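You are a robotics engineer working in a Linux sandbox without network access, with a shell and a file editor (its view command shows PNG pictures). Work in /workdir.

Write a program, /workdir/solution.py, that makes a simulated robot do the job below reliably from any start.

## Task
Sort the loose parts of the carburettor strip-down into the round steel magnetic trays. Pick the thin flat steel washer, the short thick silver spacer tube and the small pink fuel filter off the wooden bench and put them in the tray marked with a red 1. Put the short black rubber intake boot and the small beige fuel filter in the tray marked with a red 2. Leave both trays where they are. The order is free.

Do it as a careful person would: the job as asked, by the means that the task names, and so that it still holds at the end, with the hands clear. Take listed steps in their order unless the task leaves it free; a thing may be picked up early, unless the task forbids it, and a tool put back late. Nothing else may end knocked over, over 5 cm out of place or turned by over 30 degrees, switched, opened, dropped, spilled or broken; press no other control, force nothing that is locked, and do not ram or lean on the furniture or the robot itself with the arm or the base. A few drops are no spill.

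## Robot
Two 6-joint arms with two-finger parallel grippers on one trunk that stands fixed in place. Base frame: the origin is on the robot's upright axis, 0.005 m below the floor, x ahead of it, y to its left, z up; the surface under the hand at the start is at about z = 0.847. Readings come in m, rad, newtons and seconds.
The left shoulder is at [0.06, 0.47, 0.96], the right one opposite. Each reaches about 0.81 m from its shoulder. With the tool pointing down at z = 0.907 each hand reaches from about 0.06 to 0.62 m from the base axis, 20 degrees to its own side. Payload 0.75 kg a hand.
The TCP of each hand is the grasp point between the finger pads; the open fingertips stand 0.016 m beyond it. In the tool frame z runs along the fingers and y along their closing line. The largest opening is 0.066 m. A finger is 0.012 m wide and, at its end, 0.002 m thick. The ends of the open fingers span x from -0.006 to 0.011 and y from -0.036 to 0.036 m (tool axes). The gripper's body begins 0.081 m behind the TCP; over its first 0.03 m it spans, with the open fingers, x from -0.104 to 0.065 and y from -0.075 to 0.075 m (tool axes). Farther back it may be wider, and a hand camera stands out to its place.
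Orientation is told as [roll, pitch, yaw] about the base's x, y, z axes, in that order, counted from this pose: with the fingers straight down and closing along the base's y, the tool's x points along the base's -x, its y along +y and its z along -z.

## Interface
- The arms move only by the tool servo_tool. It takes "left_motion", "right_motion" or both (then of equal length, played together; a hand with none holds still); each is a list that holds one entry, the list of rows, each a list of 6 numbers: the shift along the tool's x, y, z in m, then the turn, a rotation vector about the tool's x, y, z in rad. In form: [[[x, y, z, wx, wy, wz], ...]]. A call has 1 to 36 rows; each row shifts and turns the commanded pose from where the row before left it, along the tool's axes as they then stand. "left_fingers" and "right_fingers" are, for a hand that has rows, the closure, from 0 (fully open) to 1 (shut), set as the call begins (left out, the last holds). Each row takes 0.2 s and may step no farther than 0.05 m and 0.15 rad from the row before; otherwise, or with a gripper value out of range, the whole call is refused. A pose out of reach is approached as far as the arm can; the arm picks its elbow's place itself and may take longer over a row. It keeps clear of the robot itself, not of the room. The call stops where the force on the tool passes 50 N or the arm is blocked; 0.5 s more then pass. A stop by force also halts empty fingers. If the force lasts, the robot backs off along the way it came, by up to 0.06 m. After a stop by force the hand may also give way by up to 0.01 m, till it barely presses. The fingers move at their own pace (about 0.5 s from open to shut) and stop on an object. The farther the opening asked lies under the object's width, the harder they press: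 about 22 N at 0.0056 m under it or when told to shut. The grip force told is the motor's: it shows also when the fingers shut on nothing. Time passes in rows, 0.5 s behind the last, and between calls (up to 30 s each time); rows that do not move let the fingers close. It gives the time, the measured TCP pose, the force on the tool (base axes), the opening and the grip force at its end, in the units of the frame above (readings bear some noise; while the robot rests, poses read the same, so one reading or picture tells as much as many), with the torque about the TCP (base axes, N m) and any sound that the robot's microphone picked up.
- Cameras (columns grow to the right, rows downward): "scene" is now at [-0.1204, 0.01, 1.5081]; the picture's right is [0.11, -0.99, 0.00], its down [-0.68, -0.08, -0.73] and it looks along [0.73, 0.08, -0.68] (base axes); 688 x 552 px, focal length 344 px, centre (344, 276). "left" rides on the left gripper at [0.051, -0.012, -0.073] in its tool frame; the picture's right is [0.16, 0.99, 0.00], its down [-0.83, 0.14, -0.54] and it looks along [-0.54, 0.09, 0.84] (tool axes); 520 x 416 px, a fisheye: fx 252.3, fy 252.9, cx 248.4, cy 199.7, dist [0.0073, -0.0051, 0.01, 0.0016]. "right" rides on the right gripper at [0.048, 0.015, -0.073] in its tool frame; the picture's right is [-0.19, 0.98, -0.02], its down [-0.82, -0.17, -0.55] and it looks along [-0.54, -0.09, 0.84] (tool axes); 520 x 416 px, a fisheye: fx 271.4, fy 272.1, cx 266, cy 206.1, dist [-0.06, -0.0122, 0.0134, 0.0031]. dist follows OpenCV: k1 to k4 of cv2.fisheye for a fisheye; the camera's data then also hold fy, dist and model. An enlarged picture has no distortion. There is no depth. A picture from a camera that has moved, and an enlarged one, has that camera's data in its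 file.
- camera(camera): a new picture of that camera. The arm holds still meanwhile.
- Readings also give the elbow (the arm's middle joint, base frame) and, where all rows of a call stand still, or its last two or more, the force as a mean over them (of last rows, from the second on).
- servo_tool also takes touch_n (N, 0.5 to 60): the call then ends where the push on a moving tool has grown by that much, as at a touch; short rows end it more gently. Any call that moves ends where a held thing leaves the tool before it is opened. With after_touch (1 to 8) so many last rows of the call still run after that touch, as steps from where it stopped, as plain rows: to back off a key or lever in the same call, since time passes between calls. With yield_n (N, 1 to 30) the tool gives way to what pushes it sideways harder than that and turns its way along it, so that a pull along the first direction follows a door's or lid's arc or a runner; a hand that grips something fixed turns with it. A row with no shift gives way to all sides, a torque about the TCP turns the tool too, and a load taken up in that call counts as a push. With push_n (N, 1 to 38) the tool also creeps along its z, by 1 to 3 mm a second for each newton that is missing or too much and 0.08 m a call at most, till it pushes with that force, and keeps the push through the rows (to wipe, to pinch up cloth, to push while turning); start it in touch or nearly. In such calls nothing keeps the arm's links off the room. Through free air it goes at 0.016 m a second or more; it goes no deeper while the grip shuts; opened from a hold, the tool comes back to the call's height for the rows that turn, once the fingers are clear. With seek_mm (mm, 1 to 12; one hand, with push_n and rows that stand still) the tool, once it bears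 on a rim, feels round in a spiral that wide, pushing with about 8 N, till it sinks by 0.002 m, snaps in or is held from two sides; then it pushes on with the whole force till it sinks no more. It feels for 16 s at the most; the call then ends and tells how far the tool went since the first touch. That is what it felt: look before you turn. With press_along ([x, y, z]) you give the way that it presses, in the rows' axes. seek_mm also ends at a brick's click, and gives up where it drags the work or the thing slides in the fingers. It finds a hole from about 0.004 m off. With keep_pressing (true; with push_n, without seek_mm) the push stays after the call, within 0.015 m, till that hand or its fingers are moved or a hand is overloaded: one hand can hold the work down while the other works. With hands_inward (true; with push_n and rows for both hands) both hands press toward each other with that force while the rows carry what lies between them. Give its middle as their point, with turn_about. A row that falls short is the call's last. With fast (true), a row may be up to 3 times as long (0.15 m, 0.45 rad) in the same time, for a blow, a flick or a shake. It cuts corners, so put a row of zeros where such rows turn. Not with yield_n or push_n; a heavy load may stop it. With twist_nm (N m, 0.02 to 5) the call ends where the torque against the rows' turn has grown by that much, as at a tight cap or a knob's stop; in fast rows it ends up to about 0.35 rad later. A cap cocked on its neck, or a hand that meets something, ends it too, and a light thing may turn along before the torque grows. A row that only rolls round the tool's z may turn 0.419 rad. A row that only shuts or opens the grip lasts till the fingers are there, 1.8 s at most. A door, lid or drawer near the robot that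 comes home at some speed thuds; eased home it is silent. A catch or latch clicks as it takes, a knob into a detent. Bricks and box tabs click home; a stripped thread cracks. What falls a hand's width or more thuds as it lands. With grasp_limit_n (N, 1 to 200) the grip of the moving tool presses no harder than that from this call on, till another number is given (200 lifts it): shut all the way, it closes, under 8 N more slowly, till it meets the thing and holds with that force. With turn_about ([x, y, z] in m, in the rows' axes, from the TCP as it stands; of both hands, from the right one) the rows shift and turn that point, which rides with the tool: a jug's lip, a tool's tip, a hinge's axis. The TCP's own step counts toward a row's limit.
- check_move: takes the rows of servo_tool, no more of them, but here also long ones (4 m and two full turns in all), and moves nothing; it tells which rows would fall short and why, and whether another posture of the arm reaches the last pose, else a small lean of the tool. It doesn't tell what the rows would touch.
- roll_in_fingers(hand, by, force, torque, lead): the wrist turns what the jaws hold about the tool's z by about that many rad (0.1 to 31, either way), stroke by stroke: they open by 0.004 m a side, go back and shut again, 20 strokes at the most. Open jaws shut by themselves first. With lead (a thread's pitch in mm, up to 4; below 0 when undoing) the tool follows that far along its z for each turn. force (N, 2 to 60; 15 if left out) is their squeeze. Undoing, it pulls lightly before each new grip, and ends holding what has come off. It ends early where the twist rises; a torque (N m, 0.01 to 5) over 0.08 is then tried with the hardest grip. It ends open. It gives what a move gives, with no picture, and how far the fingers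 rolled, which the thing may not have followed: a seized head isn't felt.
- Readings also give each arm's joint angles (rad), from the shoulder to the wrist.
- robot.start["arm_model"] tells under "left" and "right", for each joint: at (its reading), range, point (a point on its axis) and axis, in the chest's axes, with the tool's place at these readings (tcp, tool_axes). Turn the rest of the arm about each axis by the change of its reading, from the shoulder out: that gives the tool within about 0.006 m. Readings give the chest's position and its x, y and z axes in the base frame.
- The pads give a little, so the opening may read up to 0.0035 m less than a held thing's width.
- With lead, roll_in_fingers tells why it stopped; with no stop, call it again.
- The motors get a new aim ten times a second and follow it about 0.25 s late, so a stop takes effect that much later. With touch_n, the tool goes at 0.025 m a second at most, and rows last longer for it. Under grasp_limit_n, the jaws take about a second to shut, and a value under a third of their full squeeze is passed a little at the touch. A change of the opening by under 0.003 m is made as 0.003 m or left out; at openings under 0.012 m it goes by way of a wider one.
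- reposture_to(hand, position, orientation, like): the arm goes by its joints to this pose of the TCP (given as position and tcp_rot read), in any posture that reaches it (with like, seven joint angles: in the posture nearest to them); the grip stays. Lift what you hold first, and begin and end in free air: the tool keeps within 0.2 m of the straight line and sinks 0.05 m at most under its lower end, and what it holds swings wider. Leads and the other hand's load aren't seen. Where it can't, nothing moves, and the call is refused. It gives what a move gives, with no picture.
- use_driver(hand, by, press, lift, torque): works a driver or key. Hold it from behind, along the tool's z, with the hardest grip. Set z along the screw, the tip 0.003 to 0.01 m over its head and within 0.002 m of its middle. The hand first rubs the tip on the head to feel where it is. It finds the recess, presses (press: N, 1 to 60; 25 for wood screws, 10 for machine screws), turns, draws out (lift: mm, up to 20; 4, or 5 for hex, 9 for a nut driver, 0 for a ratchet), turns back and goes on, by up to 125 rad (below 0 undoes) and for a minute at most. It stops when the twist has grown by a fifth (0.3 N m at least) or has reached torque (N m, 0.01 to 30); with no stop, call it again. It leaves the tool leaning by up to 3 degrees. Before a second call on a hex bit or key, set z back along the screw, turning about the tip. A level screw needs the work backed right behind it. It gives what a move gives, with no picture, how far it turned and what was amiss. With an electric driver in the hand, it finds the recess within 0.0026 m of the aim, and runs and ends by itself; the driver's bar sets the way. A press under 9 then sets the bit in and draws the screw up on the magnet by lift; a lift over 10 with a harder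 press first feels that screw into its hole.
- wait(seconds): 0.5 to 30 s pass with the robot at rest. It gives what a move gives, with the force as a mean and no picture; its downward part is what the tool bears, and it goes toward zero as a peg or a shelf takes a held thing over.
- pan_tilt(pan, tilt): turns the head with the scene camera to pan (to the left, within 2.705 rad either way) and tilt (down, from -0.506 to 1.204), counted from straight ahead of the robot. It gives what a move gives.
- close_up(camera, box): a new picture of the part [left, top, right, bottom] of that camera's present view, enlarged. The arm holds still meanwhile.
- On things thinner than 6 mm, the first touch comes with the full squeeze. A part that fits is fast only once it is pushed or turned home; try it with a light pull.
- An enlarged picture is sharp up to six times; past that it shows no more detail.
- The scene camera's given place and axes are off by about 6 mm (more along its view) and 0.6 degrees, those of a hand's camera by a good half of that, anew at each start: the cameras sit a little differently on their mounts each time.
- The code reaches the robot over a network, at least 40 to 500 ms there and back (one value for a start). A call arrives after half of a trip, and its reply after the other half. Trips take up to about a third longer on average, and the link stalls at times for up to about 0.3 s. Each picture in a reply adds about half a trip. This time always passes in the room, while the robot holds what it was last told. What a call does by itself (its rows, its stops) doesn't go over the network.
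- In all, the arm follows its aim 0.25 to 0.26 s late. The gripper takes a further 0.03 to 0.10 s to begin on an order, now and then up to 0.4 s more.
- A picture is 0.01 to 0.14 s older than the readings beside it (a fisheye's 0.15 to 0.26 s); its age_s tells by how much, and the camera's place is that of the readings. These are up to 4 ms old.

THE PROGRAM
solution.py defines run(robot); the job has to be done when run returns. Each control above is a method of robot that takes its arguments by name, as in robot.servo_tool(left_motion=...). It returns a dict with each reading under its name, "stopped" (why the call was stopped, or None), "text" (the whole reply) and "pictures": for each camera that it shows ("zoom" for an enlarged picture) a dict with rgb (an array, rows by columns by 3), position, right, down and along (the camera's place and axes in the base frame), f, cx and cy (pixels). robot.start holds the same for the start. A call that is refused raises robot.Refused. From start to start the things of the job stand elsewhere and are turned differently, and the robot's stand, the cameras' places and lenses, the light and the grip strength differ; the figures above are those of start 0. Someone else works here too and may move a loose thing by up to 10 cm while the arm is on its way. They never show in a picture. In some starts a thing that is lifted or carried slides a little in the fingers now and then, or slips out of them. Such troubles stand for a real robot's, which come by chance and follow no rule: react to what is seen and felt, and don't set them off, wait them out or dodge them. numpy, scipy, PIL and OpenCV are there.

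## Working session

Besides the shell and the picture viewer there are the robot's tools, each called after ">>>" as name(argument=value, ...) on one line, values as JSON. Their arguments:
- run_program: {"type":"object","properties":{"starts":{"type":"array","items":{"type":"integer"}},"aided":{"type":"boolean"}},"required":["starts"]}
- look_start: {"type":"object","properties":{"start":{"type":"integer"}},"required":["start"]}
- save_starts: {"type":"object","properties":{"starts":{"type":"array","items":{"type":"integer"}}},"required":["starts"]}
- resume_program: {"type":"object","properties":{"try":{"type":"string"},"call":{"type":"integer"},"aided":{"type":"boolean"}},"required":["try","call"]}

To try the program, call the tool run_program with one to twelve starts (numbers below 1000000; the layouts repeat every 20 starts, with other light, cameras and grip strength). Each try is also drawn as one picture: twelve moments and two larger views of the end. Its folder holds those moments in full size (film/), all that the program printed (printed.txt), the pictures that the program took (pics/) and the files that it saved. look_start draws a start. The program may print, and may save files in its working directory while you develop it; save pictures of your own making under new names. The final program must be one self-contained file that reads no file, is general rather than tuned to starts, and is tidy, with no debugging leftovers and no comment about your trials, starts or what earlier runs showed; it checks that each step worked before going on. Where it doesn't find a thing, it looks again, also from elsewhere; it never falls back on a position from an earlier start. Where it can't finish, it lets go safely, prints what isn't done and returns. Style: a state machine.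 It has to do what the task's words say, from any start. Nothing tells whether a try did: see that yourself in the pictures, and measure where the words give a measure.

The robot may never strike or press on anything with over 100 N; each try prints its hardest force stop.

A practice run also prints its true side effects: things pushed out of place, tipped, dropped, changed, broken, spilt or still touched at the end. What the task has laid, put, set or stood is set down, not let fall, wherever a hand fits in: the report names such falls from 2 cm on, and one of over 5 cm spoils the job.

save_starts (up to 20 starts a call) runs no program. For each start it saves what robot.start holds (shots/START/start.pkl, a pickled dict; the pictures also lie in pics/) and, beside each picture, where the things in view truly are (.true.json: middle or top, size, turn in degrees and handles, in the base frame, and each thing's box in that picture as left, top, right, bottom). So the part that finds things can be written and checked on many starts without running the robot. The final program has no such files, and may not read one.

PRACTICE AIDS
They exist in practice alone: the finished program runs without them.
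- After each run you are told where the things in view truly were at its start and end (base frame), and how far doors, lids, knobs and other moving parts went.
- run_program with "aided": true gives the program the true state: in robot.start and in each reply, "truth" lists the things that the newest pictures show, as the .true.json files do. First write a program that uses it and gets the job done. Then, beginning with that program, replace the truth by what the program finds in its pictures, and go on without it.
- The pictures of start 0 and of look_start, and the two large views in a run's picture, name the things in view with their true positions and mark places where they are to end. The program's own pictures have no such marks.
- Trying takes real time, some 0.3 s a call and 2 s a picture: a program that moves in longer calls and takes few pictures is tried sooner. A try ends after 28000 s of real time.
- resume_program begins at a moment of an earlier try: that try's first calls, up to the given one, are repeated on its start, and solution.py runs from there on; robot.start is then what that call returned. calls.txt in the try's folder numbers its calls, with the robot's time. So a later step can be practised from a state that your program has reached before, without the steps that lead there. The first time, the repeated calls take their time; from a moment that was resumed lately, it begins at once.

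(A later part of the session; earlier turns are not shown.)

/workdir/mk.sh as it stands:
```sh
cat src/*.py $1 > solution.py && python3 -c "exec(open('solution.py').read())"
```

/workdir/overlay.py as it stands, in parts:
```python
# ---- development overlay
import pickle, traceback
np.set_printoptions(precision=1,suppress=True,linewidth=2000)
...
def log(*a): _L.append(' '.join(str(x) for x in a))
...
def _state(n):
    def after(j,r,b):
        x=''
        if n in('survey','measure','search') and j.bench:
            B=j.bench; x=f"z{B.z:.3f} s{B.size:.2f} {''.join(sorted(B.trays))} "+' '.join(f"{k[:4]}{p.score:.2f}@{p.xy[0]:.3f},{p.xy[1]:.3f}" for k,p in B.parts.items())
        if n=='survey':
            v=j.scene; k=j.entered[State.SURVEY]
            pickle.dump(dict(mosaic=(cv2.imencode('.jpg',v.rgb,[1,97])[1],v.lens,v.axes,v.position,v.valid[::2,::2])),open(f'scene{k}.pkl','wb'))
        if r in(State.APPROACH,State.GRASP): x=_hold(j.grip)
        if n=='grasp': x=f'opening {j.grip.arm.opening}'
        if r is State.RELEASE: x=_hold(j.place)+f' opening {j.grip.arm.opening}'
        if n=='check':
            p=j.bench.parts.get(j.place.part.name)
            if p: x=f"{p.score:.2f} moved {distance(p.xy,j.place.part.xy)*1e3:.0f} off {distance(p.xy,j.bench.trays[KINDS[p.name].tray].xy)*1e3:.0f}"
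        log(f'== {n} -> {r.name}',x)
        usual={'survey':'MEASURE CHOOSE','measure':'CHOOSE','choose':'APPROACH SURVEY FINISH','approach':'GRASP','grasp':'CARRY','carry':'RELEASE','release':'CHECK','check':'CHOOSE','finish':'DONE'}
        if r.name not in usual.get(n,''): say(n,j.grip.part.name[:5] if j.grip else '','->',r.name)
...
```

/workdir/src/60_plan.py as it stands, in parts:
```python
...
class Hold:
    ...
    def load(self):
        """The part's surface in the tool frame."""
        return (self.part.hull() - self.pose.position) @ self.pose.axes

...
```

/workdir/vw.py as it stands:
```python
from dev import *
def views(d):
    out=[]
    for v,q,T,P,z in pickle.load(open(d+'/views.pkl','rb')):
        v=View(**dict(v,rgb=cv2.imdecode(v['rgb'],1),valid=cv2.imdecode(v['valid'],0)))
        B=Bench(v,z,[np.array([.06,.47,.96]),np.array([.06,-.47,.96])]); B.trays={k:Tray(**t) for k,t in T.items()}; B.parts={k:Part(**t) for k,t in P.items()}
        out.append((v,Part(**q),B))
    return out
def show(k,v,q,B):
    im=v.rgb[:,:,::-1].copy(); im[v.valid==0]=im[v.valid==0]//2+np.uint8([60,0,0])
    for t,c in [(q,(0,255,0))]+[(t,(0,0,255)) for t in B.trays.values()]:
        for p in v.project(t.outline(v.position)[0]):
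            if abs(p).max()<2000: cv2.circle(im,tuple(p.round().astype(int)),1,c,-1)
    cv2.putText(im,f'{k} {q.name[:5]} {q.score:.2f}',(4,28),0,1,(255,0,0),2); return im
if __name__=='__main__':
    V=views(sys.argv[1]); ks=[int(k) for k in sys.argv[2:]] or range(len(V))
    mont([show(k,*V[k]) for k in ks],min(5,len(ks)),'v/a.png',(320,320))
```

```bash
cd /workdir && grep -v "confirm scene" runs/040_start52/log.txt | cut -c1-190 | awk 'NR>=28' | head -190
```

```text
  bear [ 1.7  0.2 -5.9][ 0.  -0.6  0.1] lag[  0.4   0.4 -18.1] F[-1.7, -0.3, 4.8] roll-0.0
  rise False True lag [ -1.5   0.2 -10.1]
== release -> CHECK 
  confirm 3 washer True 0.69 [ 1.9 -2.5]
== check -> CHOOSE 0.69 moved 2 off 15
== choose -> APPROACH l pink filter p50 tw-26 r0.577 w22+8 c16.0
  travel True [-3.5 -1.4 -9.4][ 0.2  1.4 -0.2] lag[-0.5 -1.3 -9.4] F[-31.4, 8.0, -9.9]
  loc [-1.6  2.6 -1.2][-0.4  0.7 -0.2] wrist [-0.3  0.4  0.2]
  confirm 4 pink filter True 0.66 [-0.8 -0.9]
== approach -> GRASP l pink filter p50 tw-27 r0.579 w22+8 c16.5
  travel True [-18.8   2.   -7.5][-0.3  0.8 -0.5] lag[-0.7  2.1 -7.5] F[4.3, -0.5, 6.8]
  settle True [-0.8 -0.9 -1.3][ 0.4 -0.2 -0. ] lag[-0.8  1.2 -8.8] F[-7.1, 2.0, 2.0]
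  loc [-0.6 -0.7  0.6][ 0.3  0.3 -0. ] wrist [ 0.5 -0.   1.3]
  confirm 5 pink filter True 0.75 [ 0.5 -0.6]
  lower 158.7 [ 0.1  0.6 -2.2][-0.1 -0.4 -0.1] lag[-0.   1.9 -6.8] F[28.0, -5.8, 10.8]
  holding True 161.8 0.0292 7.8
== grasp -> CARRY opening 0.0292
  glide True 42 lift [0 0 0 0 0 0 0 0 0 0 0 0 0 0 0 0 0 0 0 0 0 0 0 0 0 0 0 0 0 0 0 0 0 0 0 0 0 0 0 0 0 0] first [-21.6 -13.4  -0.1] err [  2  -1   0   5   5   4   5   6   5   0   0  -1  -4 
!! noloc pink  (0.05,)
  confirm 6 washer True 0.66 [-0.3 -1.2]
  glide True 5 lift [0 0 0 0 0] first [-0.2] err [ 0  2  7  9  7 -3 -3 -1  0 -1]
== carry -> RELEASE l pink filter p35 tw-20 r0.503 w22+3 c3.1 opening 0.0286
  settle True [-0.4 -1.3 -0.1][-0.2 -0.4  0. ] lag[-4.3 -0.4 -9.7] F[-18.0, 16.6, -5.8]
  holding True 230.3 0.0286 9.0
  lower 233.0 [1.1 0.3 0.1][ 0.   0.  -0.2] lag[ 0.6 -1.6 -2.5] F[-0.1, -0.7, 4.6]
   text 235.4 stopped in row 8 (left hand): the held thing left the tool; the commanded pose is now the measured one
!! stop 235.4 stopped in row 8 (left hand): the held thing left the tool; the commanded p [-9.6, 7.3, -4.5]
  bear [  2.1   0.9 -16.4][-0.2 -1.4  0.1] lag[ 2.5 -0.4  0. ] F[8.7, -7.4, 8.4] roll0.1
  rise False True lag [ -1.7  -0.2 -20.3]
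== release -> CHECK 
  confirm 7 washer True 0.66 [-0.2  2.1]
  confirm 8 pink filter True 0.57 [-1.1 12.1]
== check -> CHOOSE 0.57 moved 12 off 21
== choose -> APPROACH l spacer p20 tw23 r0.430 w24+8 c1.8
  travel True [  4.1  -0.3 -20.1][-0.6  2.2  0.6] lag[  4.1  -0.3 -20.1] F[16.4, -12.3, 2.8]
  loc [ 3.8 -1.   1.6][ 0.6 -1.2  0.5] wrist [-1.1 -0.3  0.2]
  confirm 9 spacer True 0.77 [ 1.  -1.4]
== approach -> GRASP l spacer p20 tw23 r0.431 w25+8 c1.7
  travel True [-2.3 -1.4 -7.5][-0.4  1.1  0.2] lag[-2.3 -1.4 -7.5] F[-16.5, 11.0, -7.8]
  settle True [0.3 1.  0.9][ 0.1 -0.3 -0.3] lag[-0.8  0.7 -1.5] F[-1.1, 1.3, 4.1]
  loc [-0.8 -0.3 -0.5][-0.   0.2  0.1] wrist [-0.2  0.1 -0.3]
  confirm 10 spacer True 0.77 [-0.9  1.3]
  lower 256.4 [ 0.4 -0.7  1.5][0.3 0.3 0.5] lag[-0.4 -0.  -0. ] F[2.5, -2.3, 7.0]
  holding True 259.6 0.0244 8.2
== grasp -> CARRY opening 0.0244
  glide True 24 lift [0 0 0 0 0 0 0 0 0 0 0 0 0 0 0 0 0 0 0 0 0 0 0 0] first [-24.   -0.3] err [ 3  3  4  3  1  1  1  2  2 -1  0 -1  0  1  0  0  0]
  loc [-0.4  0.5 -1. ][-0.1  0.1 -0.8] wrist [-0.1  0.3 -0.9]
  confirm 11 washer False 0.26 [0.5 4.9]
  confirm 12 pink filter False 0.04 [2.4 1.8]
  glide True 14 lift [0 0 0 0 0 0 0 0 0 0 0 0 0 0] first [-2.3] err [ 1  1 -1  0  0  0  0  0 -1  0]
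== carry -> RELEASE l spacer p30 tw20 r0.507 w25+3 c3.1 opening 0.0244
  settle True [ 1.7 -0.2  2.3][-0.   0.   0.2] lag[-2.6 -0.  -8. ] F[-9.9, 14.6, -1.9]
  holding True 293.1 0.0244 7.9
  lower 296.1 [-0.   0.1  0.2][-0.1 -0.2 -0.4] lag[-0.9  0.1 -5.2] F[0.2, -1.0, 4.2]
  bear [  1.7  -0.2 -10.5][ 0.3 -0.6  0.2] lag[ 0.8 -0.1 -5.2] F[6.2, -7.2, 8.7] roll-0.2
  rise False True lag [ -0.9   0.1 -20.4]
== release -> CHECK 
  confirm 13 washer True 0.74 [-0.3 -0.4]
  confirm 14 pink filter True 0.57 [ 1.  -1.8]
  confirm 15 spacer True 0.54 [-4.2 -9.4]
== check -> CHOOSE 0.54 moved 6 off 30
== choose -> APPROACH r beige filter p45 tw-43 r0.533 w23+8 c9.8
  travel True [-2.8 -4.5 -7.1][-0.2  1.7  0.2] lag[-2.8 -4.5 -7.1] F[-22.7, -12.9, -6.5]
  loc [ 3.6  3.9 -2.7][ 0.  -0.1  0. ] wrist [ 1.   5.3 -3. ]
  confirm 16 beige filter True 0.73 [-0.5 -0.2]
== approach -> GRASP r beige filter p45 tw-44 r0.533 w22+8 c9.4
  travel True [-0.9  0.4 -7.8][-0.2  1.7  0.1] lag[-0.9  0.4 -7.8] F[-24.9, -12.9, -5.3]
  settle True [1.  0.9 1.1][-0.1 -0.3  0.4] lag[ 2.2 -1.1 -0.3] F[5.4, 1.9, 5.8]
  loc [-0.1 -0.2  0.2][-0.   0.1  0. ] wrist [ 0.1 -0.4  0.3]
  confirm 17 beige filter True 0.73 [ 1.  -0.1]
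  lower 332.4 [-1.7  1.7 -2.4][-0.1  0.4 -0.3] lag[ 0.5  0.6 -2.7] F[-9.2, -3.9, 2.3]
  holding True 335.4 0.0218 8.2
== grasp -> CARRY opening 0.0218
  glide True 22 lift [0 0 0 0 0 0 0 0 0 0 5 5 5 5 5 5 0 0 0 0 0 0] first [-20.7  -6. ] err [ 1  1 -1  2  5  3  2  0 -2  1  3  4 -1 -2  2  0  5  3 -2 -3 -3  0  0  7  3  2 -1  1 -1 -2 -1  0]
  loc [ 0.  -1.2  1.3][-0.1  0.1  0.2] wrist [ 1.2 -1.3  1.6]
  glide True 9 lift [0 0 0 0 0 0 0 0 0] first [1.] err [-1  0  0 -2  2  0 -1  0]
== carry -> RELEASE r beige filter p45 tw-1 r0.570 w22+3 c8.9 opening 0.0218
  settle True [ 0.5  1.6 -1. ][-0.2  0.  -0.1] lag[  2.    0.6 -40.1] F[1.3, 1.1, -8.0]
  holding True 383.8 0.0218 7.6
  lower 392.5 [ 0.2  2.3 -1.1][-0.1  0.1 -0.1] lag[ 0.5 -0.1 -0.1] F[-8.6, -3.7, 1.7]
  bear [  2.5   0.4 -11.6][-0.2 -1.2 -0. ] lag[ 3.   0.3 -0.1] F[-6.7, -3.9, 5.2] roll0.1
  rise False True lag [  1.2  -0.8 -30.4]
== release -> CHECK 
  confirm 18 beige filter True 0.74 [-6.1 -2.2]
== check -> CHOOSE 0.74 moved 1 off 11
== choose -> APPROACH r boot p50 tw-0 r0.407 w40+8 c17.4
  travel True [  1.2  -0.  -18.7][-0.1  2.8 -0.3] lag[  1.2  -0.  -18.7] F[17.3, 10.3, 2.8]
  loc [ 0.8  0.6 -0.1][0.1 0.  0.1] wrist [ 0.3  1.4 -0. ]
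  confirm 19 boot True 0.77 [-0.4 -1.1]
== approach -> GRASP r boot p50 tw0 r0.406 w40+8 c17.2
  travel True [-2.7  1.4 -5.4][-0.2  0.9 -0.1] lag[-2.7  1.4 -5.4] F[-5.3, -1.8, 1.9]
  settle True [ 0.3 -1.5 -0.7][ 0.3 -0.2  0.2] lag[ 0.1 -0.3 -1.8] F[0.9, 0.5, 5.6]
  loc [ 0.1 -0.6  0.5][-0.1 -0.1 -0.1] wrist [ 0.4 -0.7  0.4]
  confirm 20 boot True 0.77 [-0.3  0.5]
  lower 416.5 [-0.8 -0.8 -0.8][ 0.   0.4 -0.1] lag[-0.8 -1.  -2.6] F[4.4, 2.5, 6.4]
  holding True 419.7 0.0409 8.9
== grasp -> CARRY opening 0.0409
  glide True 15 lift [0 0 0 0 0 0 0 0 0 0 5 5 5 5 5] first [-27.5  -1.9] err [ 4  4  6  7  4 -2  0  0  0 -1  1 -1  1  0 -1]
  loc [-0.8  0.6 -0.6][ 0.   0.1 -0. ] wrist [-0.8  0.5 -0.4]
!! tray missed 2
  glide True 15 lift [5 5 5 5 0 0 0 0 0 0 0 0 0 0 0] first [0.6] err [-7 -9 -3 -3 -2  0  0  0  2  2  1  2  1  2]
== carry -> RELEASE r boot p50 tw-0 r0.405 w40+8 c17.2 opening 0.0409
  settle True [-1.5  1.1 -1.4][-0.1  0.3  0.2] lag[-4.3  1.6 -9.5] F[-14.6, -8.8, -1.1]
  holding True 458.6 0.0409 8.9
  lower 461.1 [-0.5 -1.5 -0.8][ 0.3 -0.2  0.2] lag[-1.2  0.1 -3. ] F[2.8, 0.9, 6.9]
  bear [  1.2   0.1 -10.1][-0.  -0.5 -0. ] lag[ 0.   0.3 -3. ] F[1.1, 0.0, 11.1] roll-0.0
  rise False True lag [ -1.6   0.  -30.6]
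== release -> SURVEY 
!! release boot -> SURVEY
== survey -> CHOOSE z0.926 s1.04 12 wash0.74@0.449,0.031 pink0.57@0.478,0.030 spac0.54@0.435,0.002 beig0.74@0.687,-0.119 boot0.79@0.552,-0.194
== choose -> APPROACH r boot p50 tw-0 r0.410 w40+8 c17.0
  travel True [-1.7  0.5 -0.6][0.1 0.7 0.3] lag[-1.7  0.5 -0.6] F[2.2, 0.8, 7.6]
  loc [ 0.7 -0.5 -0.1][-0.1 -0.  -0. ] wrist [ 0.9 -0.4 -0.2]
  confirm 21 boot True 0.79 [-0.5 -0.8]
== approach -> GRASP r boot p50 tw0 r0.409 w40+8 c16.9
  travel True [-3.3  0.4 -8.8][ 0.   1.6 -0. ] lag[-3.3  0.4 -8.8] F[-14.5, -6.8, -2.3]
  settle True [ 0.7 -0.3  1.2][ 0.1 -0.6  0.2] lag[ 1.5  0.6 -0.5] F[2.3, 2.4, 5.0]
  loc [ 0.1 -0.5  0.7][0.1 0.1 0. ] wrist [ 0.4 -0.1  1. ]
  confirm 22 boot True 0.79 [0.4 0.2]
  lower 507.8 [-2.1 -0.5 -1.7][0.  0.3 0.2] lag[-0.5  0.  -2.2] F[3.2, 1.3, 6.5]
  holding True 510.8 0.0409 8.8
== grasp -> CARRY opening 0.0409
  glide True 14 lift [0 0 0 0 0 0 0 0 0 4 4 4 4 4] first [-28.4   0.3] err [ 4  5  7  7  2 -1 -1 -1  0  0  0 -1 -1  0]
  loc [-0.6  1.  -0.2][ 0.1  0.  -0. ] wrist [-1.2  1.1 -0.1]
  confirm 23 beige filter False -0.30 [-20.   -4.7]
  glide True 10 lift [4 4 4 4 4 0 0 0 0 0] first [-0.4] err [ 0  0  0 -1  0  0 -2  0  1]
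== carry -> RELEASE r boot p50 tw22 r0.565 w40+3 c16.2 opening 0.0409
  settle True [ 0.9  0.5 -1.4][ 0.3 -0.2 -0. ] lag[  2.2  -2.8 -41.9] F[38.7, 13.9, 3.4]
  holding True 545.0 0.0409 8.4
  lower 546.4 [-0.   0.4  0.6][ 0.2 -0.2 -0.1] lag[  2.2  -2.4 -41.3] F[38.5, 13.3, 2.2]
  bear [ -0.1   1.1 -13.6][ 0.2 -2.4  0. ] lag[  2.1  -1.3 -41.3] F[25.3, 8.9, 8.0] roll-0.3
  rise False True lag [  1.1  -0.8 -26.1]
== release -> CHECK 
  confirm 24 beige filter False 0.39 [-6.4  9. ]
  confirm 25 boot True 0.75 [-3.2 -0.5]
== check -> CHOOSE 0.75 moved 0 off 30
== choose -> SURVEY 
== survey -> CHOOSE z0.926 s1.04 12 wash0.74@0.449,0.031 pink0.57@0.478,0.030 spac0.54@0.435,0.002 beig0.74@0.690,-0.115 boot0.75@0.697,-0.151
== choose -> FINISH 
== finish -> DONE 
```

```bash
cd /workdir && cat t32.py; cat vv.py; grep -n "close_up" runs/040_start49/calls.txt | sed -n 28,44p | cut -c1-140
```

```text
# calibration pictures of past runs: fit and contrast
import glob,json,sys,pickle,os
exec(''.join(open(f).read() for f in sorted(glob.glob('src/*.py'))))
np.set_printoptions(precision=1,suppress=True,linewidth=200)
class R: pass
for d in sorted(sum([glob.glob(f'runs/{a}_start*') for a in sys.argv[1:]],[])):
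    n=d.split('start')[1]
    if not os.path.exists(f'shots/{n}/start.pkl'): continue
    r=R(); r.start=pickle.load(open(f'shots/{n}/start.pkl','rb')); arms=[Arm(r,h) for h in HANDS]; o=n
    for p in sorted(glob.glob(d+'/pics/*zoom.json')):
        j=json.load(open(p))
        if not (j['position'][2]<1.4 and 395<j['f']<440 and 283<j['cy']<293 and abs(j['cx']-261)<3): continue
        j['rgb']=cv2.imread(p[:-4]+'png')[...,::-1]; v=View.of(j); best=[]
        for a in arms:
            f,fit=fit_mount(View(v.rgb,v.lens,*a.mount),0.04); best.append((fit,a.name,f,a))
        fit,_,f,a=max(best); P,S=finger_edges(.04); px=f.project(P); al=f.project(P+S)-px; out=al[:,::-1]*[-1,1]/np.linalg.norm(al,axis=1,keepdims=True)
        L=blur(colours(v.rgb)[...,0],1.); c=sample(L,px+3*out)-sample(L,px-3*out)
        o+=f" | {a.name[0]} {fit:.2f} c{np.median(c.reshape(6,-1),axis=1).min():.2f} {np.degrees(rotation_vector(f.axes.T@a.mount[0]))}"
    print(o)
from vw import *
ims=[]
for a in sys.argv[1:]:
    d,ks=a.split(':'); V=views('runs/'+d.replace('_','_start'))
    ims+=[show(int(k),*V[int(k)]) for k in ks.split(',')]
mont(ims,min(5,len(ims)),'v/a.png',(320,320))
44:44 49.7 s close_up
48:48 56.1 s close_up
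55:55 68.1 s close_up
56:56 69.2 s close_up
60:60 73.7 s close_up
61:61 74.5 s close_up
65:65 81.2 s close_up
88:88 107.1 s close_up
89:89 108.1 s close_up
106:106 128.2 s close_up
108:108 131.7 s close_up
109:109 133.1 s close_up
113:113 137.8 s close_up
114:114 138.6 s close_up
139:139 167.1 s close_up
140:140 168.0 s close_up
157:157 189.8 s close_up
```

```bash
cd /workdir && python3 vv.py 040_49:1,2,3,4,5; sed -n 40,70p runs/040_start49/calls.txt | cut -c1-100 | tr '\n' ';'; python3 - <<'E'
import glob,json,cv2,numpy as np
ims=[]
for d in ('runs/040_start57','runs/040_start49'):
  for p in sorted(glob.glob(d+'/pics/*zoom.json')):
    j=json.load(open(p))
    if not (j['position'][2]<1.4 and 395<j['f']<440 and 283<j['cy']<293 and abs(j['cx']-261)<3): continue
    im=cv2.imread(p[:-4]+'png'); print(p,im.shape); ims.append(cv2.resize(im,(400,300)))
while len(ims)%4: ims.append(ims[0]*0)
cv2.imwrite('v/b.png',np.vstack([np.hstack(ims[i:i+4]) for i in range(0,len(ims),4)]))
E
```

```text
40 46.0 s close_up;41 47.8 s servo_tool;42 48.8 s servo_tool;43 48.9 s close_up;44 49.7 s close_up;45 51.6 s servo_tool;46 53.8 s servo_tool;47 56.0 s servo_tool;48 56.1 s close_up;49 58.5 s servo_tool;50 61.5 s servo_tool;51 63.1 s servo_tool;52 65.5 s servo_tool;53 66.4 s reposture_to;54 68.0 s servo_tool;55 68.1 s close_up;56 69.2 s close_up;57 71.0 s servo_tool;58 72.6 s servo_tool;59 73.6 s servo_tool;60 73.7 s close_up;61 74.5 s close_up;62 76.7 s servo_tool;63 78.9 s servo_tool;64 81.2 s servo_tool;65 81.2 s close_up;66 83.6 s servo_tool;67 86.2 s servo_tool;68 87.7 s servo_tool;69 88.7 s servo_tool;70 89.7 s servo_tool;runs/040_start57/pics/044_zoom.json (520, 520, 3)
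runs/040_start57/pics/050_zoom.json (520, 520, 3)
runs/040_start57/pics/269_zoom.json (520, 520, 3)
runs/040_start57/pics/274_zoom.json (520, 520, 3)
runs/040_start57/pics/341_zoom.json (520, 520, 3)
runs/040_start57/pics/346_zoom.json (520, 520, 3)
runs/040_start49/pics/034_zoom.json (520, 520, 3)
runs/040_start49/pics/040_zoom.json (520, 520, 3)
runs/040_start49/pics/046_zoom.json (520, 520, 3)
runs/040_start49/pics/255_zoom.json (520, 520, 3)
runs/040_start49/pics/260_zoom.json (520, 520, 3)
```

View /workdir/v/a.png

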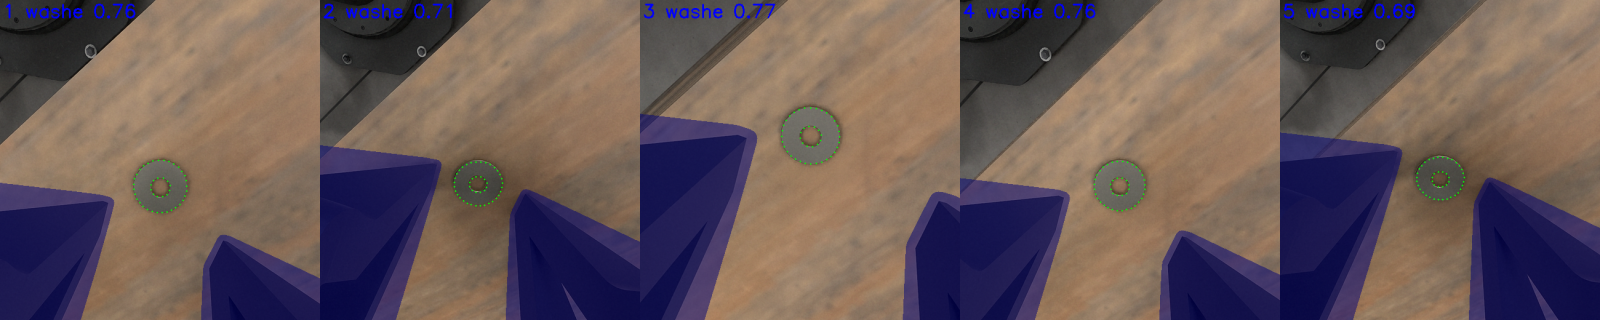

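View /workdir/v/b.png

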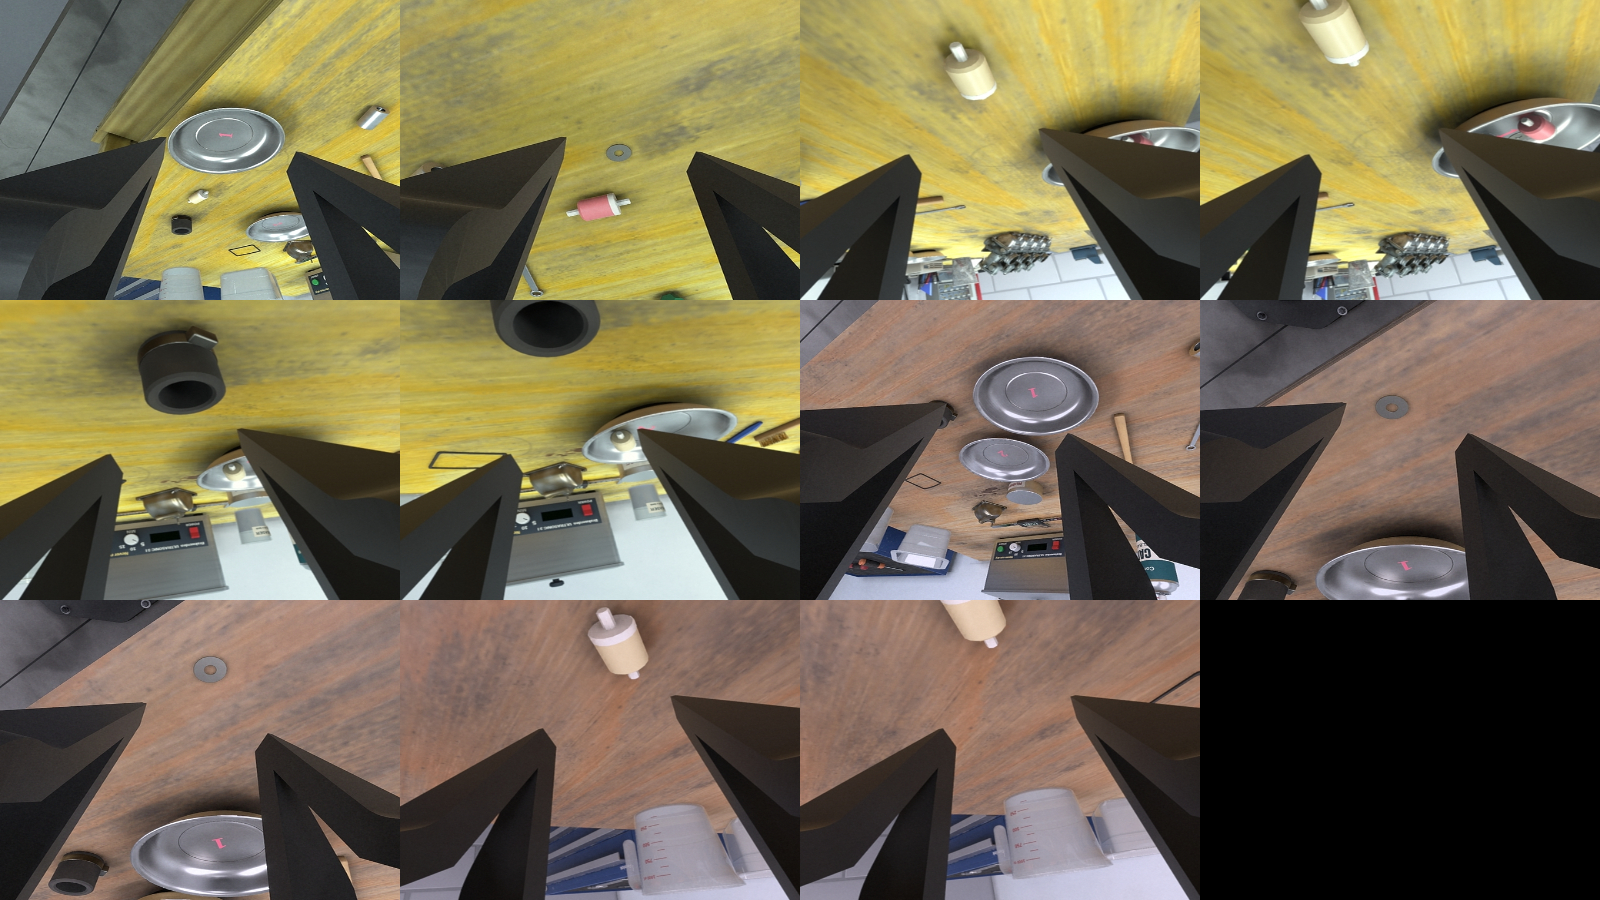

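>>> run_program(starts=[59,60,61,62,63,64,65,66,67,68])

```text
start 59: the simulator could not run this start; take another

start 60: the simulator could not run this start; take another

start 61: the simulator could not run this start; take another

start 62: the simulator could not run this start; take another

start 63: the simulator could not run this start; take another

start 64: the simulator could not run this start; take another

start 65: the simulator could not run this start; take another

start 66: the simulator could not run this start; take another

start 67: the simulator could not run this start; take another

start 68: the simulator could not run this start; take another
```

```bash
cd /workdir && df -h . /tmp | cat && du -sh runs shots 2>/dev/null; ls runs | tail -14; ls -la solution.py; python3 -c "import solution" && echo imports; free -g | head -2
```

```text
Filesystem      Size  Used Avail Use% Mounted on
/dev/vda        252G  7.9G   74G  10% /
/dev/vda        252G  7.9G   74G  10% /
6.2G	runs
222M	shots
040_start50
040_start52
040_start55
040_start57
041_start59
041_start60
041_start61
041_start62
041_start63
041_start64
041_start65
041_start66
041_start67
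041_start68
-rw-r--r-- 1 agent agent 91144 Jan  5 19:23 solution.py
imports
               total        used        free      shared  buff/cache   available
Mem:               3           0           3           0           0           3
```

```bash
cd /workdir && ls -la runs/041_start59 runs/041_start68
```

```text
runs/041_start59:
total 5332
drwxr-xr-x   4 agent agent    4096 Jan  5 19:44 .
drwxr-xr-x 129 agent agent    4096 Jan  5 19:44 ..
drwxr-xr-x   2 agent agent    4096 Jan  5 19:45 .link
drwxr-xr-x   2 agent agent    4096 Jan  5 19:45 pics
-rw-r--r--   1 agent agent       0 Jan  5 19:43 printed.txt
-rw-r--r--   1 agent agent 5346095 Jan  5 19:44 scene1.pkl
-rw-r--r--   1 agent agent   91144 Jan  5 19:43 solution.py

runs/041_start68:
total 2812
drwxr-xr-x   4 agent agent    4096 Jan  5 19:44 .
drwxr-xr-x 129 agent agent    4096 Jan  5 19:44 ..
drwxr-xr-x   2 agent agent    4096 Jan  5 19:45 .link
drwxr-xr-x   2 agent agent    4096 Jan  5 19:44 pics
-rw-r--r--   1 agent agent       0 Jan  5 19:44 printed.txt
-rw-r--r--   1 agent agent 2765106 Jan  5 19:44 scene1.pkl
-rw-r--r--   1 agent agent   91144 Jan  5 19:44 solution.py
```

>>> run_program(starts=[69,70])

```text
start 69: the program ran to its end; ended at 396 s after 333 calls; force stops 0; side effects: none; picture: runs/042_start69/film.png
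truly, at the start (base frame, m): steel washer middle [0.303, 0.151, 0.874], turned -4.0 degrees; magnetic tray 1 top [0.465, 0.07, 0.884], turned -85.0 degrees; intake boot middle [0.446, -0.067, 0.892], turned 28.0 degrees; magnetic tray 2 top [0.583, -0.046, 0.884], turned -85.0 degrees; spacer middle [0.483, 0.25, 0.885], turned -140.0 degrees; fuel filter middle [0.413, 0.294, 0.884], turned 112.0 degrees; fuel filter middle [0.431, -0.282, 0.884], turned 145.0 degrees; magnetic tray middle [0.465, 0.07, 0.891], turned -85.0 degrees; magnetic tray middle [0.583, -0.046, 0.889], turned -85.0 degrees; jet spanner middle [0.624, 0.224, 0.875], turned -20.0 degrees; brass brush middle [0.641, 0.128, 0.884], turned -10.0 degrees; hardened old gasket middle [0.622, -0.275, 0.874]
truly, at the end (base frame, m): steel washer middle [0.451, 0.084, 0.885], turned 10.0 degrees; magnetic tray 1 top [0.464, 0.07, 0.884], turned -85.0 degrees; intake boot middle [0.575, -0.015, 0.903], turned 22.0 degrees; magnetic tray 2 top [0.582, -0.042, 0.884], turned -85.0 degrees; spacer middle [0.457, 0.054, 0.896], turned 151.0 degrees; fuel filter middle [0.476, 0.083, 0.895], turned 136.0 degrees; fuel filter middle [0.587, -0.055, 0.895], turned -141.0 degrees; float bowl middle [0.564, 0.565, 0.89], turned -77.0 degrees; choke lever middle [0.558, 0.686, 0.945], turned to -0.0 degrees (shut 0.0, open 72.0); float bowl middle [0.547, 0.636, 0.89], turned -77.0 degrees; throttle lever middle [0.606, 0.684, 0.971], turned to -0.0 degrees (shut 0.0, open 55.0); carburettor bank middle [0.587, 0.683, 0.926], turned -77.0 degrees; top cover middle [0.637, 0.657, 0.974], turned -77.0 degrees; float bowl middle [0.531, 0.707, 0.89], turned -77.0 degrees; top cover middle [0.621, 0.728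, 0.974], turned -77.0 degrees; measuring jug middle [0.699, -0.545, 0.941], turned -94.0 degrees
truly, parts that move: choke lever turns from 0 (shut) to 72 (open) degrees: -0 at the start, -0 to -0 on the way, -0 at the end; throttle lever turns from 0 (shut) to 55 (open) degrees: -0 at the start, -0 to -0 on the way, -0 at the end; third drain screw turns from 0 (shut) to 360 (open) degrees: 0 at the start, 0 to 0 on the way, 0 at the end; fourth drain screw turns from 0 (shut) to 360 (open) degrees: 0 at the start, 0 to 0 on the way, 0 at the end
  cal left [-4.  -5.8  1.2] 0.68; noloc beige (0.05,)

start 70: the program ran to its end; ended at 447 s after 383 calls; force stops 0; side effects: none; picture: runs/042_start70/film.png
truly, at the start (base frame, m): steel washer middle [0.506, 0.109, 0.87], turned 125.0 degrees; magnetic tray 1 top [0.333, -0.057, 0.88], turned -42.0 degrees; intake boot middle [0.276, -0.209, 0.888], turned -149.0 degrees; magnetic tray 2 top [0.466, -0.246, 0.88], turned -90.0 degrees; spacer middle [0.445, 0.156, 0.881], turned -174.0 degrees; fuel filter middle [0.456, 0.225, 0.88], turned -128.0 degrees; fuel filter middle [0.577, -0.245, 0.88], turned 141.0 degrees; magnetic tray middle [0.333, -0.057, 0.887], turned -42.0 degrees; magnetic tray middle [0.466, -0.246, 0.885], turned -90.0 degrees; jet spanner middle [0.545, 0.121, 0.871], turned -22.0 degrees; brass brush middle [0.623, 0.038, 0.88], turned -37.0 degrees
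truly, at the end (base frame, m): steel washer middle [0.324, -0.043, 0.881], turned 140.0 degrees; magnetic tray 1 top [0.333, -0.056, 0.88], turned -42.0 degrees; intake boot middle [0.473, -0.271, 0.899], turned -141.0 degrees; magnetic tray 2 top [0.467, -0.248, 0.88], turned -89.0 degrees; spacer middle [0.315, -0.067, 0.892], turned 115.0 degrees; fuel filter middle [0.343, -0.056, 0.891], turned 111.0 degrees; fuel filter middle [0.458, -0.229, 0.891], turned -159.0 degrees; choke lever middle [0.539, 0.592, 0.94], turned to -0.0 degrees (shut 0.0, open 72.0); float bowl middle [0.539, 0.472, 0.886], turned -80.0 degrees; float bowl middle [0.526, 0.543, 0.886], turned -80.0 degrees; throttle lever middle [0.587, 0.588, 0.967], turned to -0.0 degrees (shut 0.0, open 55.0); carburettor bank middle [0.568, 0.588, 0.922], turned -80.0 degrees; top cover middle [0.616, 0.56, 0.969], turned -80.0 degrees; float bowl middle [0.513, 0.615, 0.886], turned -80.0 degrees; measuring jug middle [0.609, -0.589, 0.942], turned -111.0 degrees; magnetic tray middle [0.467, -0.248, 0.885], turned -89.0 degrees
truly, parts that move: choke lever turns from 0 (shut) to 72 (open) degrees: -0 at the start, -0 to -0 on the way, -0 at the end; throttle lever turns from 0 (shut) to 55 (open) degrees: -0 at the start, -0 to -0 on the way, -0 at the end; first drain screw turns from 0 (shut) to 360 (open) degrees: -0 at the start, -0 to -0 on the way, -0 at the end; second drain screw turns from 0 (shut) to 360 (open) degrees: -0 at the start, -0 to -0 on the way, -0 at the end; fourth drain screw turns from 0 (shut) to 360 (open) degrees: 0 at the start, 0 to 0 on the way, 0 at the end; third drain screw turns from 0 (shut) to 360 (open) degrees: 0 at the start, 0 to 0 on the way, 0 at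 the end; caliper slider slides from 0 (shut) to 145 (open) mm: 57.8 at the start, 57.8 to 57.8 on the way, 57.8 at the end
```

```bash
cd /workdir && for s in 59 60 61 62 63 64 65 66 67 68; do echo -n "$s: "; ls -t --full-time runs/041_start$s/pics | sed -n 2p | awk '{print $7,$9}'; done; nproc; uptime; python3 - <<'E'
import re
s=open('overlay.py').read()
s=s.replace("import pickle, traceback","import pickle, traceback, resource, time")
s=s.replace("log(f'== {n} -> {r.name}',x)","log(f'== {n} -> {r.name}',x,f'[{resource.getrusage(0).ru_maxrss>>10}MB {time.process_time():.0f}s]')")
open('overlay.py','w').write(s)
E
sh mk.sh overlay.py; cat src/50_survey.py
```

```text
59: 00:00:00.000000000 000_left.json
60: 00:00:00.000000000 000_left.json
61: 00:00:00.000000000 000_left.json
62: 00:00:00.000000000 000_left.json
63: 00:00:00.000000000 000_left.json
64: 00:00:00.000000000 000_left.json
65: 00:00:00.000000000 000_left.json
66: 00:00:00.000000000 000_left.json
67: 00:00:00.000000000 000_left.json
68: 00:00:00.000000000 000_left.json
2
 19:56:47 up 10:15,  0 users,  load average: 0.31, 0.50, 0.62


def hidden_by(arm, pose, eye, rays):
    """Which of these rays from eye meet the arm when its hand is at pose."""
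    elbow, wrist = arm.elbow(pose), arm.wrist(pose)
    balls = [(arm.shoulder - 0.1 * UP, 0.11), (pose.place([0, 0, -0.11]), 0.135), (pose.place([0, 0, -0.02]), 0.08)]
    balls += zip(np.linspace(arm.shoulder, elbow, 8), np.linspace(0.06, 0.1, 8))
    balls += zip(np.linspace(elbow, wrist, 8), [0.065] * 8)
    rays = rays / np.linalg.norm(rays, axis=-1, keepdims=True)
    return np.any([rays @ (centre - eye) > np.sqrt(max((centre - eye) @ (centre - eye) - radius ** 2, 0))
                   for centre, radius in balls], axis=0)


class Survey:
    """A sharp picture of the bench, pieced together from enlargements while the arms keep out of the way."""

    def __init__(self, robot, arms, picture):
        self.robot, self.arms = robot, arms
        self.overview = View.of(picture)
        height, width = self.overview.valid.shape
        self.pixels = np.dstack(np.meshgrid(np.arange(width), np.arange(height)))
        self.rays = self.overview.rays(self.pixels)
        self.zoom = min(6, round(1500 / picture["f"]))
        lens = self.overview.lens * [[self.zoom], [self.zoom], [1]]
        lens[:2, 2] += (self.zoom - 1) / 2
        self.seen = np.zeros((height, width), bool)
        self.view = View(self.enlarged(self.overview.rgb), lens, self.overview.axes, self.overview.position)

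    def enlarged(self, image):
        return image.repeat(self.zoom, axis=0).repeat(self.zoom, axis=1)

    def interest(self, heights, breadth):
        """How much each pixel matters: the bench within reach does, most of all straight ahead of the head."""
        facing = bearing(self.overview.axes[2])
        weight = 0
        for z in heights:
            ground = self.overview.at_height(self.pixels, z)
            reach = np.min([distance(ground, arm.shoulder) for arm in self.arms], axis=0)
            ahead, aside = np.moveaxis((ground - self.overview.position) @ about_z(facing)[:, :2], -1, 0)
            wanted = (0.2 < reach) & (reach < 0.82) & (ahead > 0.3) & (np.abs(aside) < 1.8 * breadth)
            weight = weight + wanted * ahead ** 2 * np.exp(-0.5 * (aside / breadth) ** 2)
        return weight / max(weight.sum(), 1e-9)

    def parking(self, arm, wanted, z):
        """The pose at height z in which an arm hides least of what is wanted."""
        poses = [arm.from_polar(azimuth, 0.28, z) for azimuth in arm.side * np.arange(0, 1.7, 0.4)]
        behind = bearing(arm.shoulder - self.overview.position)
        if abs(behind - bearing(self.overview.axes[2])) < 0.75:
            poses += [arm.from_polar(behind + way * 1.45, 0.42, z, lean_y=-0.2) for way in (-arm.side, arm.side)]
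        hidden = [16 * wanted[::4, ::4][hidden_by(arm, pose, self.overview.position, self.rays[::4, ::4])].sum()
                  for pose in poses]
        return poses[np.argmin(hidden + 0.002 * np.arange(len(poses)))]

    def clear_of(self, poses):
        return ~np.any([hidden_by(arm, pose, self.overview.position, self.rays)
                        for arm, pose in zip(self.arms, poses)], axis=0)

    def take(self, interest, z, enough):
        """Goes on, with the hands at height z, until another posture would show less than enough more."""
        for _ in range(4):
            wanted = interest * ~self.seen
            poses = [self.parking(arm, wanted, z) for arm in self.arms]
            if wanted[self.clear_of(poses)].sum() < enough:
                break
            for arm, pose in zip(self.arms, poses):
                arm.park(pose)
            self.add_tiles(wanted, enough / 4)
        self.view.valid = self.enlarged(self.seen).astype(np.uint8)
        return self.view

    def add_tiles(self, wanted, least):
        clear = self.clear_of([arm.read for arm in self.arms])
        whole = self.robot.camera(camera="scene")["pictures"]["scene"]["rgb"]
        wanted = wanted * clear
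        height, width = np.array(clear.shape) // self.zoom
        while wanted.sum() > least:
            top = min(np.searchsorted(wanted.sum(axis=1).cumsum(), least / 2), clear.shape[0] - height)
            band = wanted[top:top + height].sum(axis=0).cumsum()
            left = min(np.searchsorted(band, min(least, band[-1]) / 4), clear.shape[1] - width)
            box = np.s_[top:top + height, left:left + width]
            if wanted[box].sum() > least:
                corners = [int(edge) for edge in (left, top, left + width, top + height)]
                tile = View.of(self.robot.close_up(camera="scene", box=corners)["pictures"]["zoom"])
                self.paste(tile, box, whole[box], clear[box] & ~self.seen[box])
            wanted[:top] = wanted[top:top + height, :left + width] = 0

    def paste(self, tile, box, reference, new):
        """Lays the new part of a tile into the picture, as bright as the same box of the whole view."""
        large = tuple(slice(self.zoom * span.start, self.zoom * span.stop) for span in box)
        warp = (self.view.lens @ np.linalg.inv(tile.lens))[:2] - [[0, 0, large[1].start], [0, 0, large[0].start]]
        mask = self.enlarged(new)
        rgb = cv2.warpAffine(tile.rgb, warp, mask.shape[::-1], flags=cv2.INTER_CUBIC, borderMode=cv2.BORDER_REPLICATE)
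        small = cv2.resize(rgb, new.shape[::-1], interpolation=cv2.INTER_AREA)
        gain = np.median((reference + 1.0) / (small + 1.0), axis=(0, 1))
        self.view.rgb[large][mask] = np.clip(rgb[mask] * gain, 0, 255)
        self.seen[box] |= new


def bench_height(scene, arm):
    """The height at which the scene camera's map of the wood puts the hand as high as it is read; or None."""
    view, eye = arm.look(), scene.position[2]
    z = max(np.arange(0.76, 1.07, 0.03), key=lambda z: len(match_grain(scene, view, z, 0.003, 0.075)[0]))
    for _ in range(4):
        found = localise(scene, view, z, 0.075)
        if found is None:
            return None
        arm.correct(found)
        if abs(arm.shift[2]) < 0.003:
            break
        z = eye - (eye - z) * (eye - arm.read.position[2]) / (eye - arm.pose.position[2])
    return z
```

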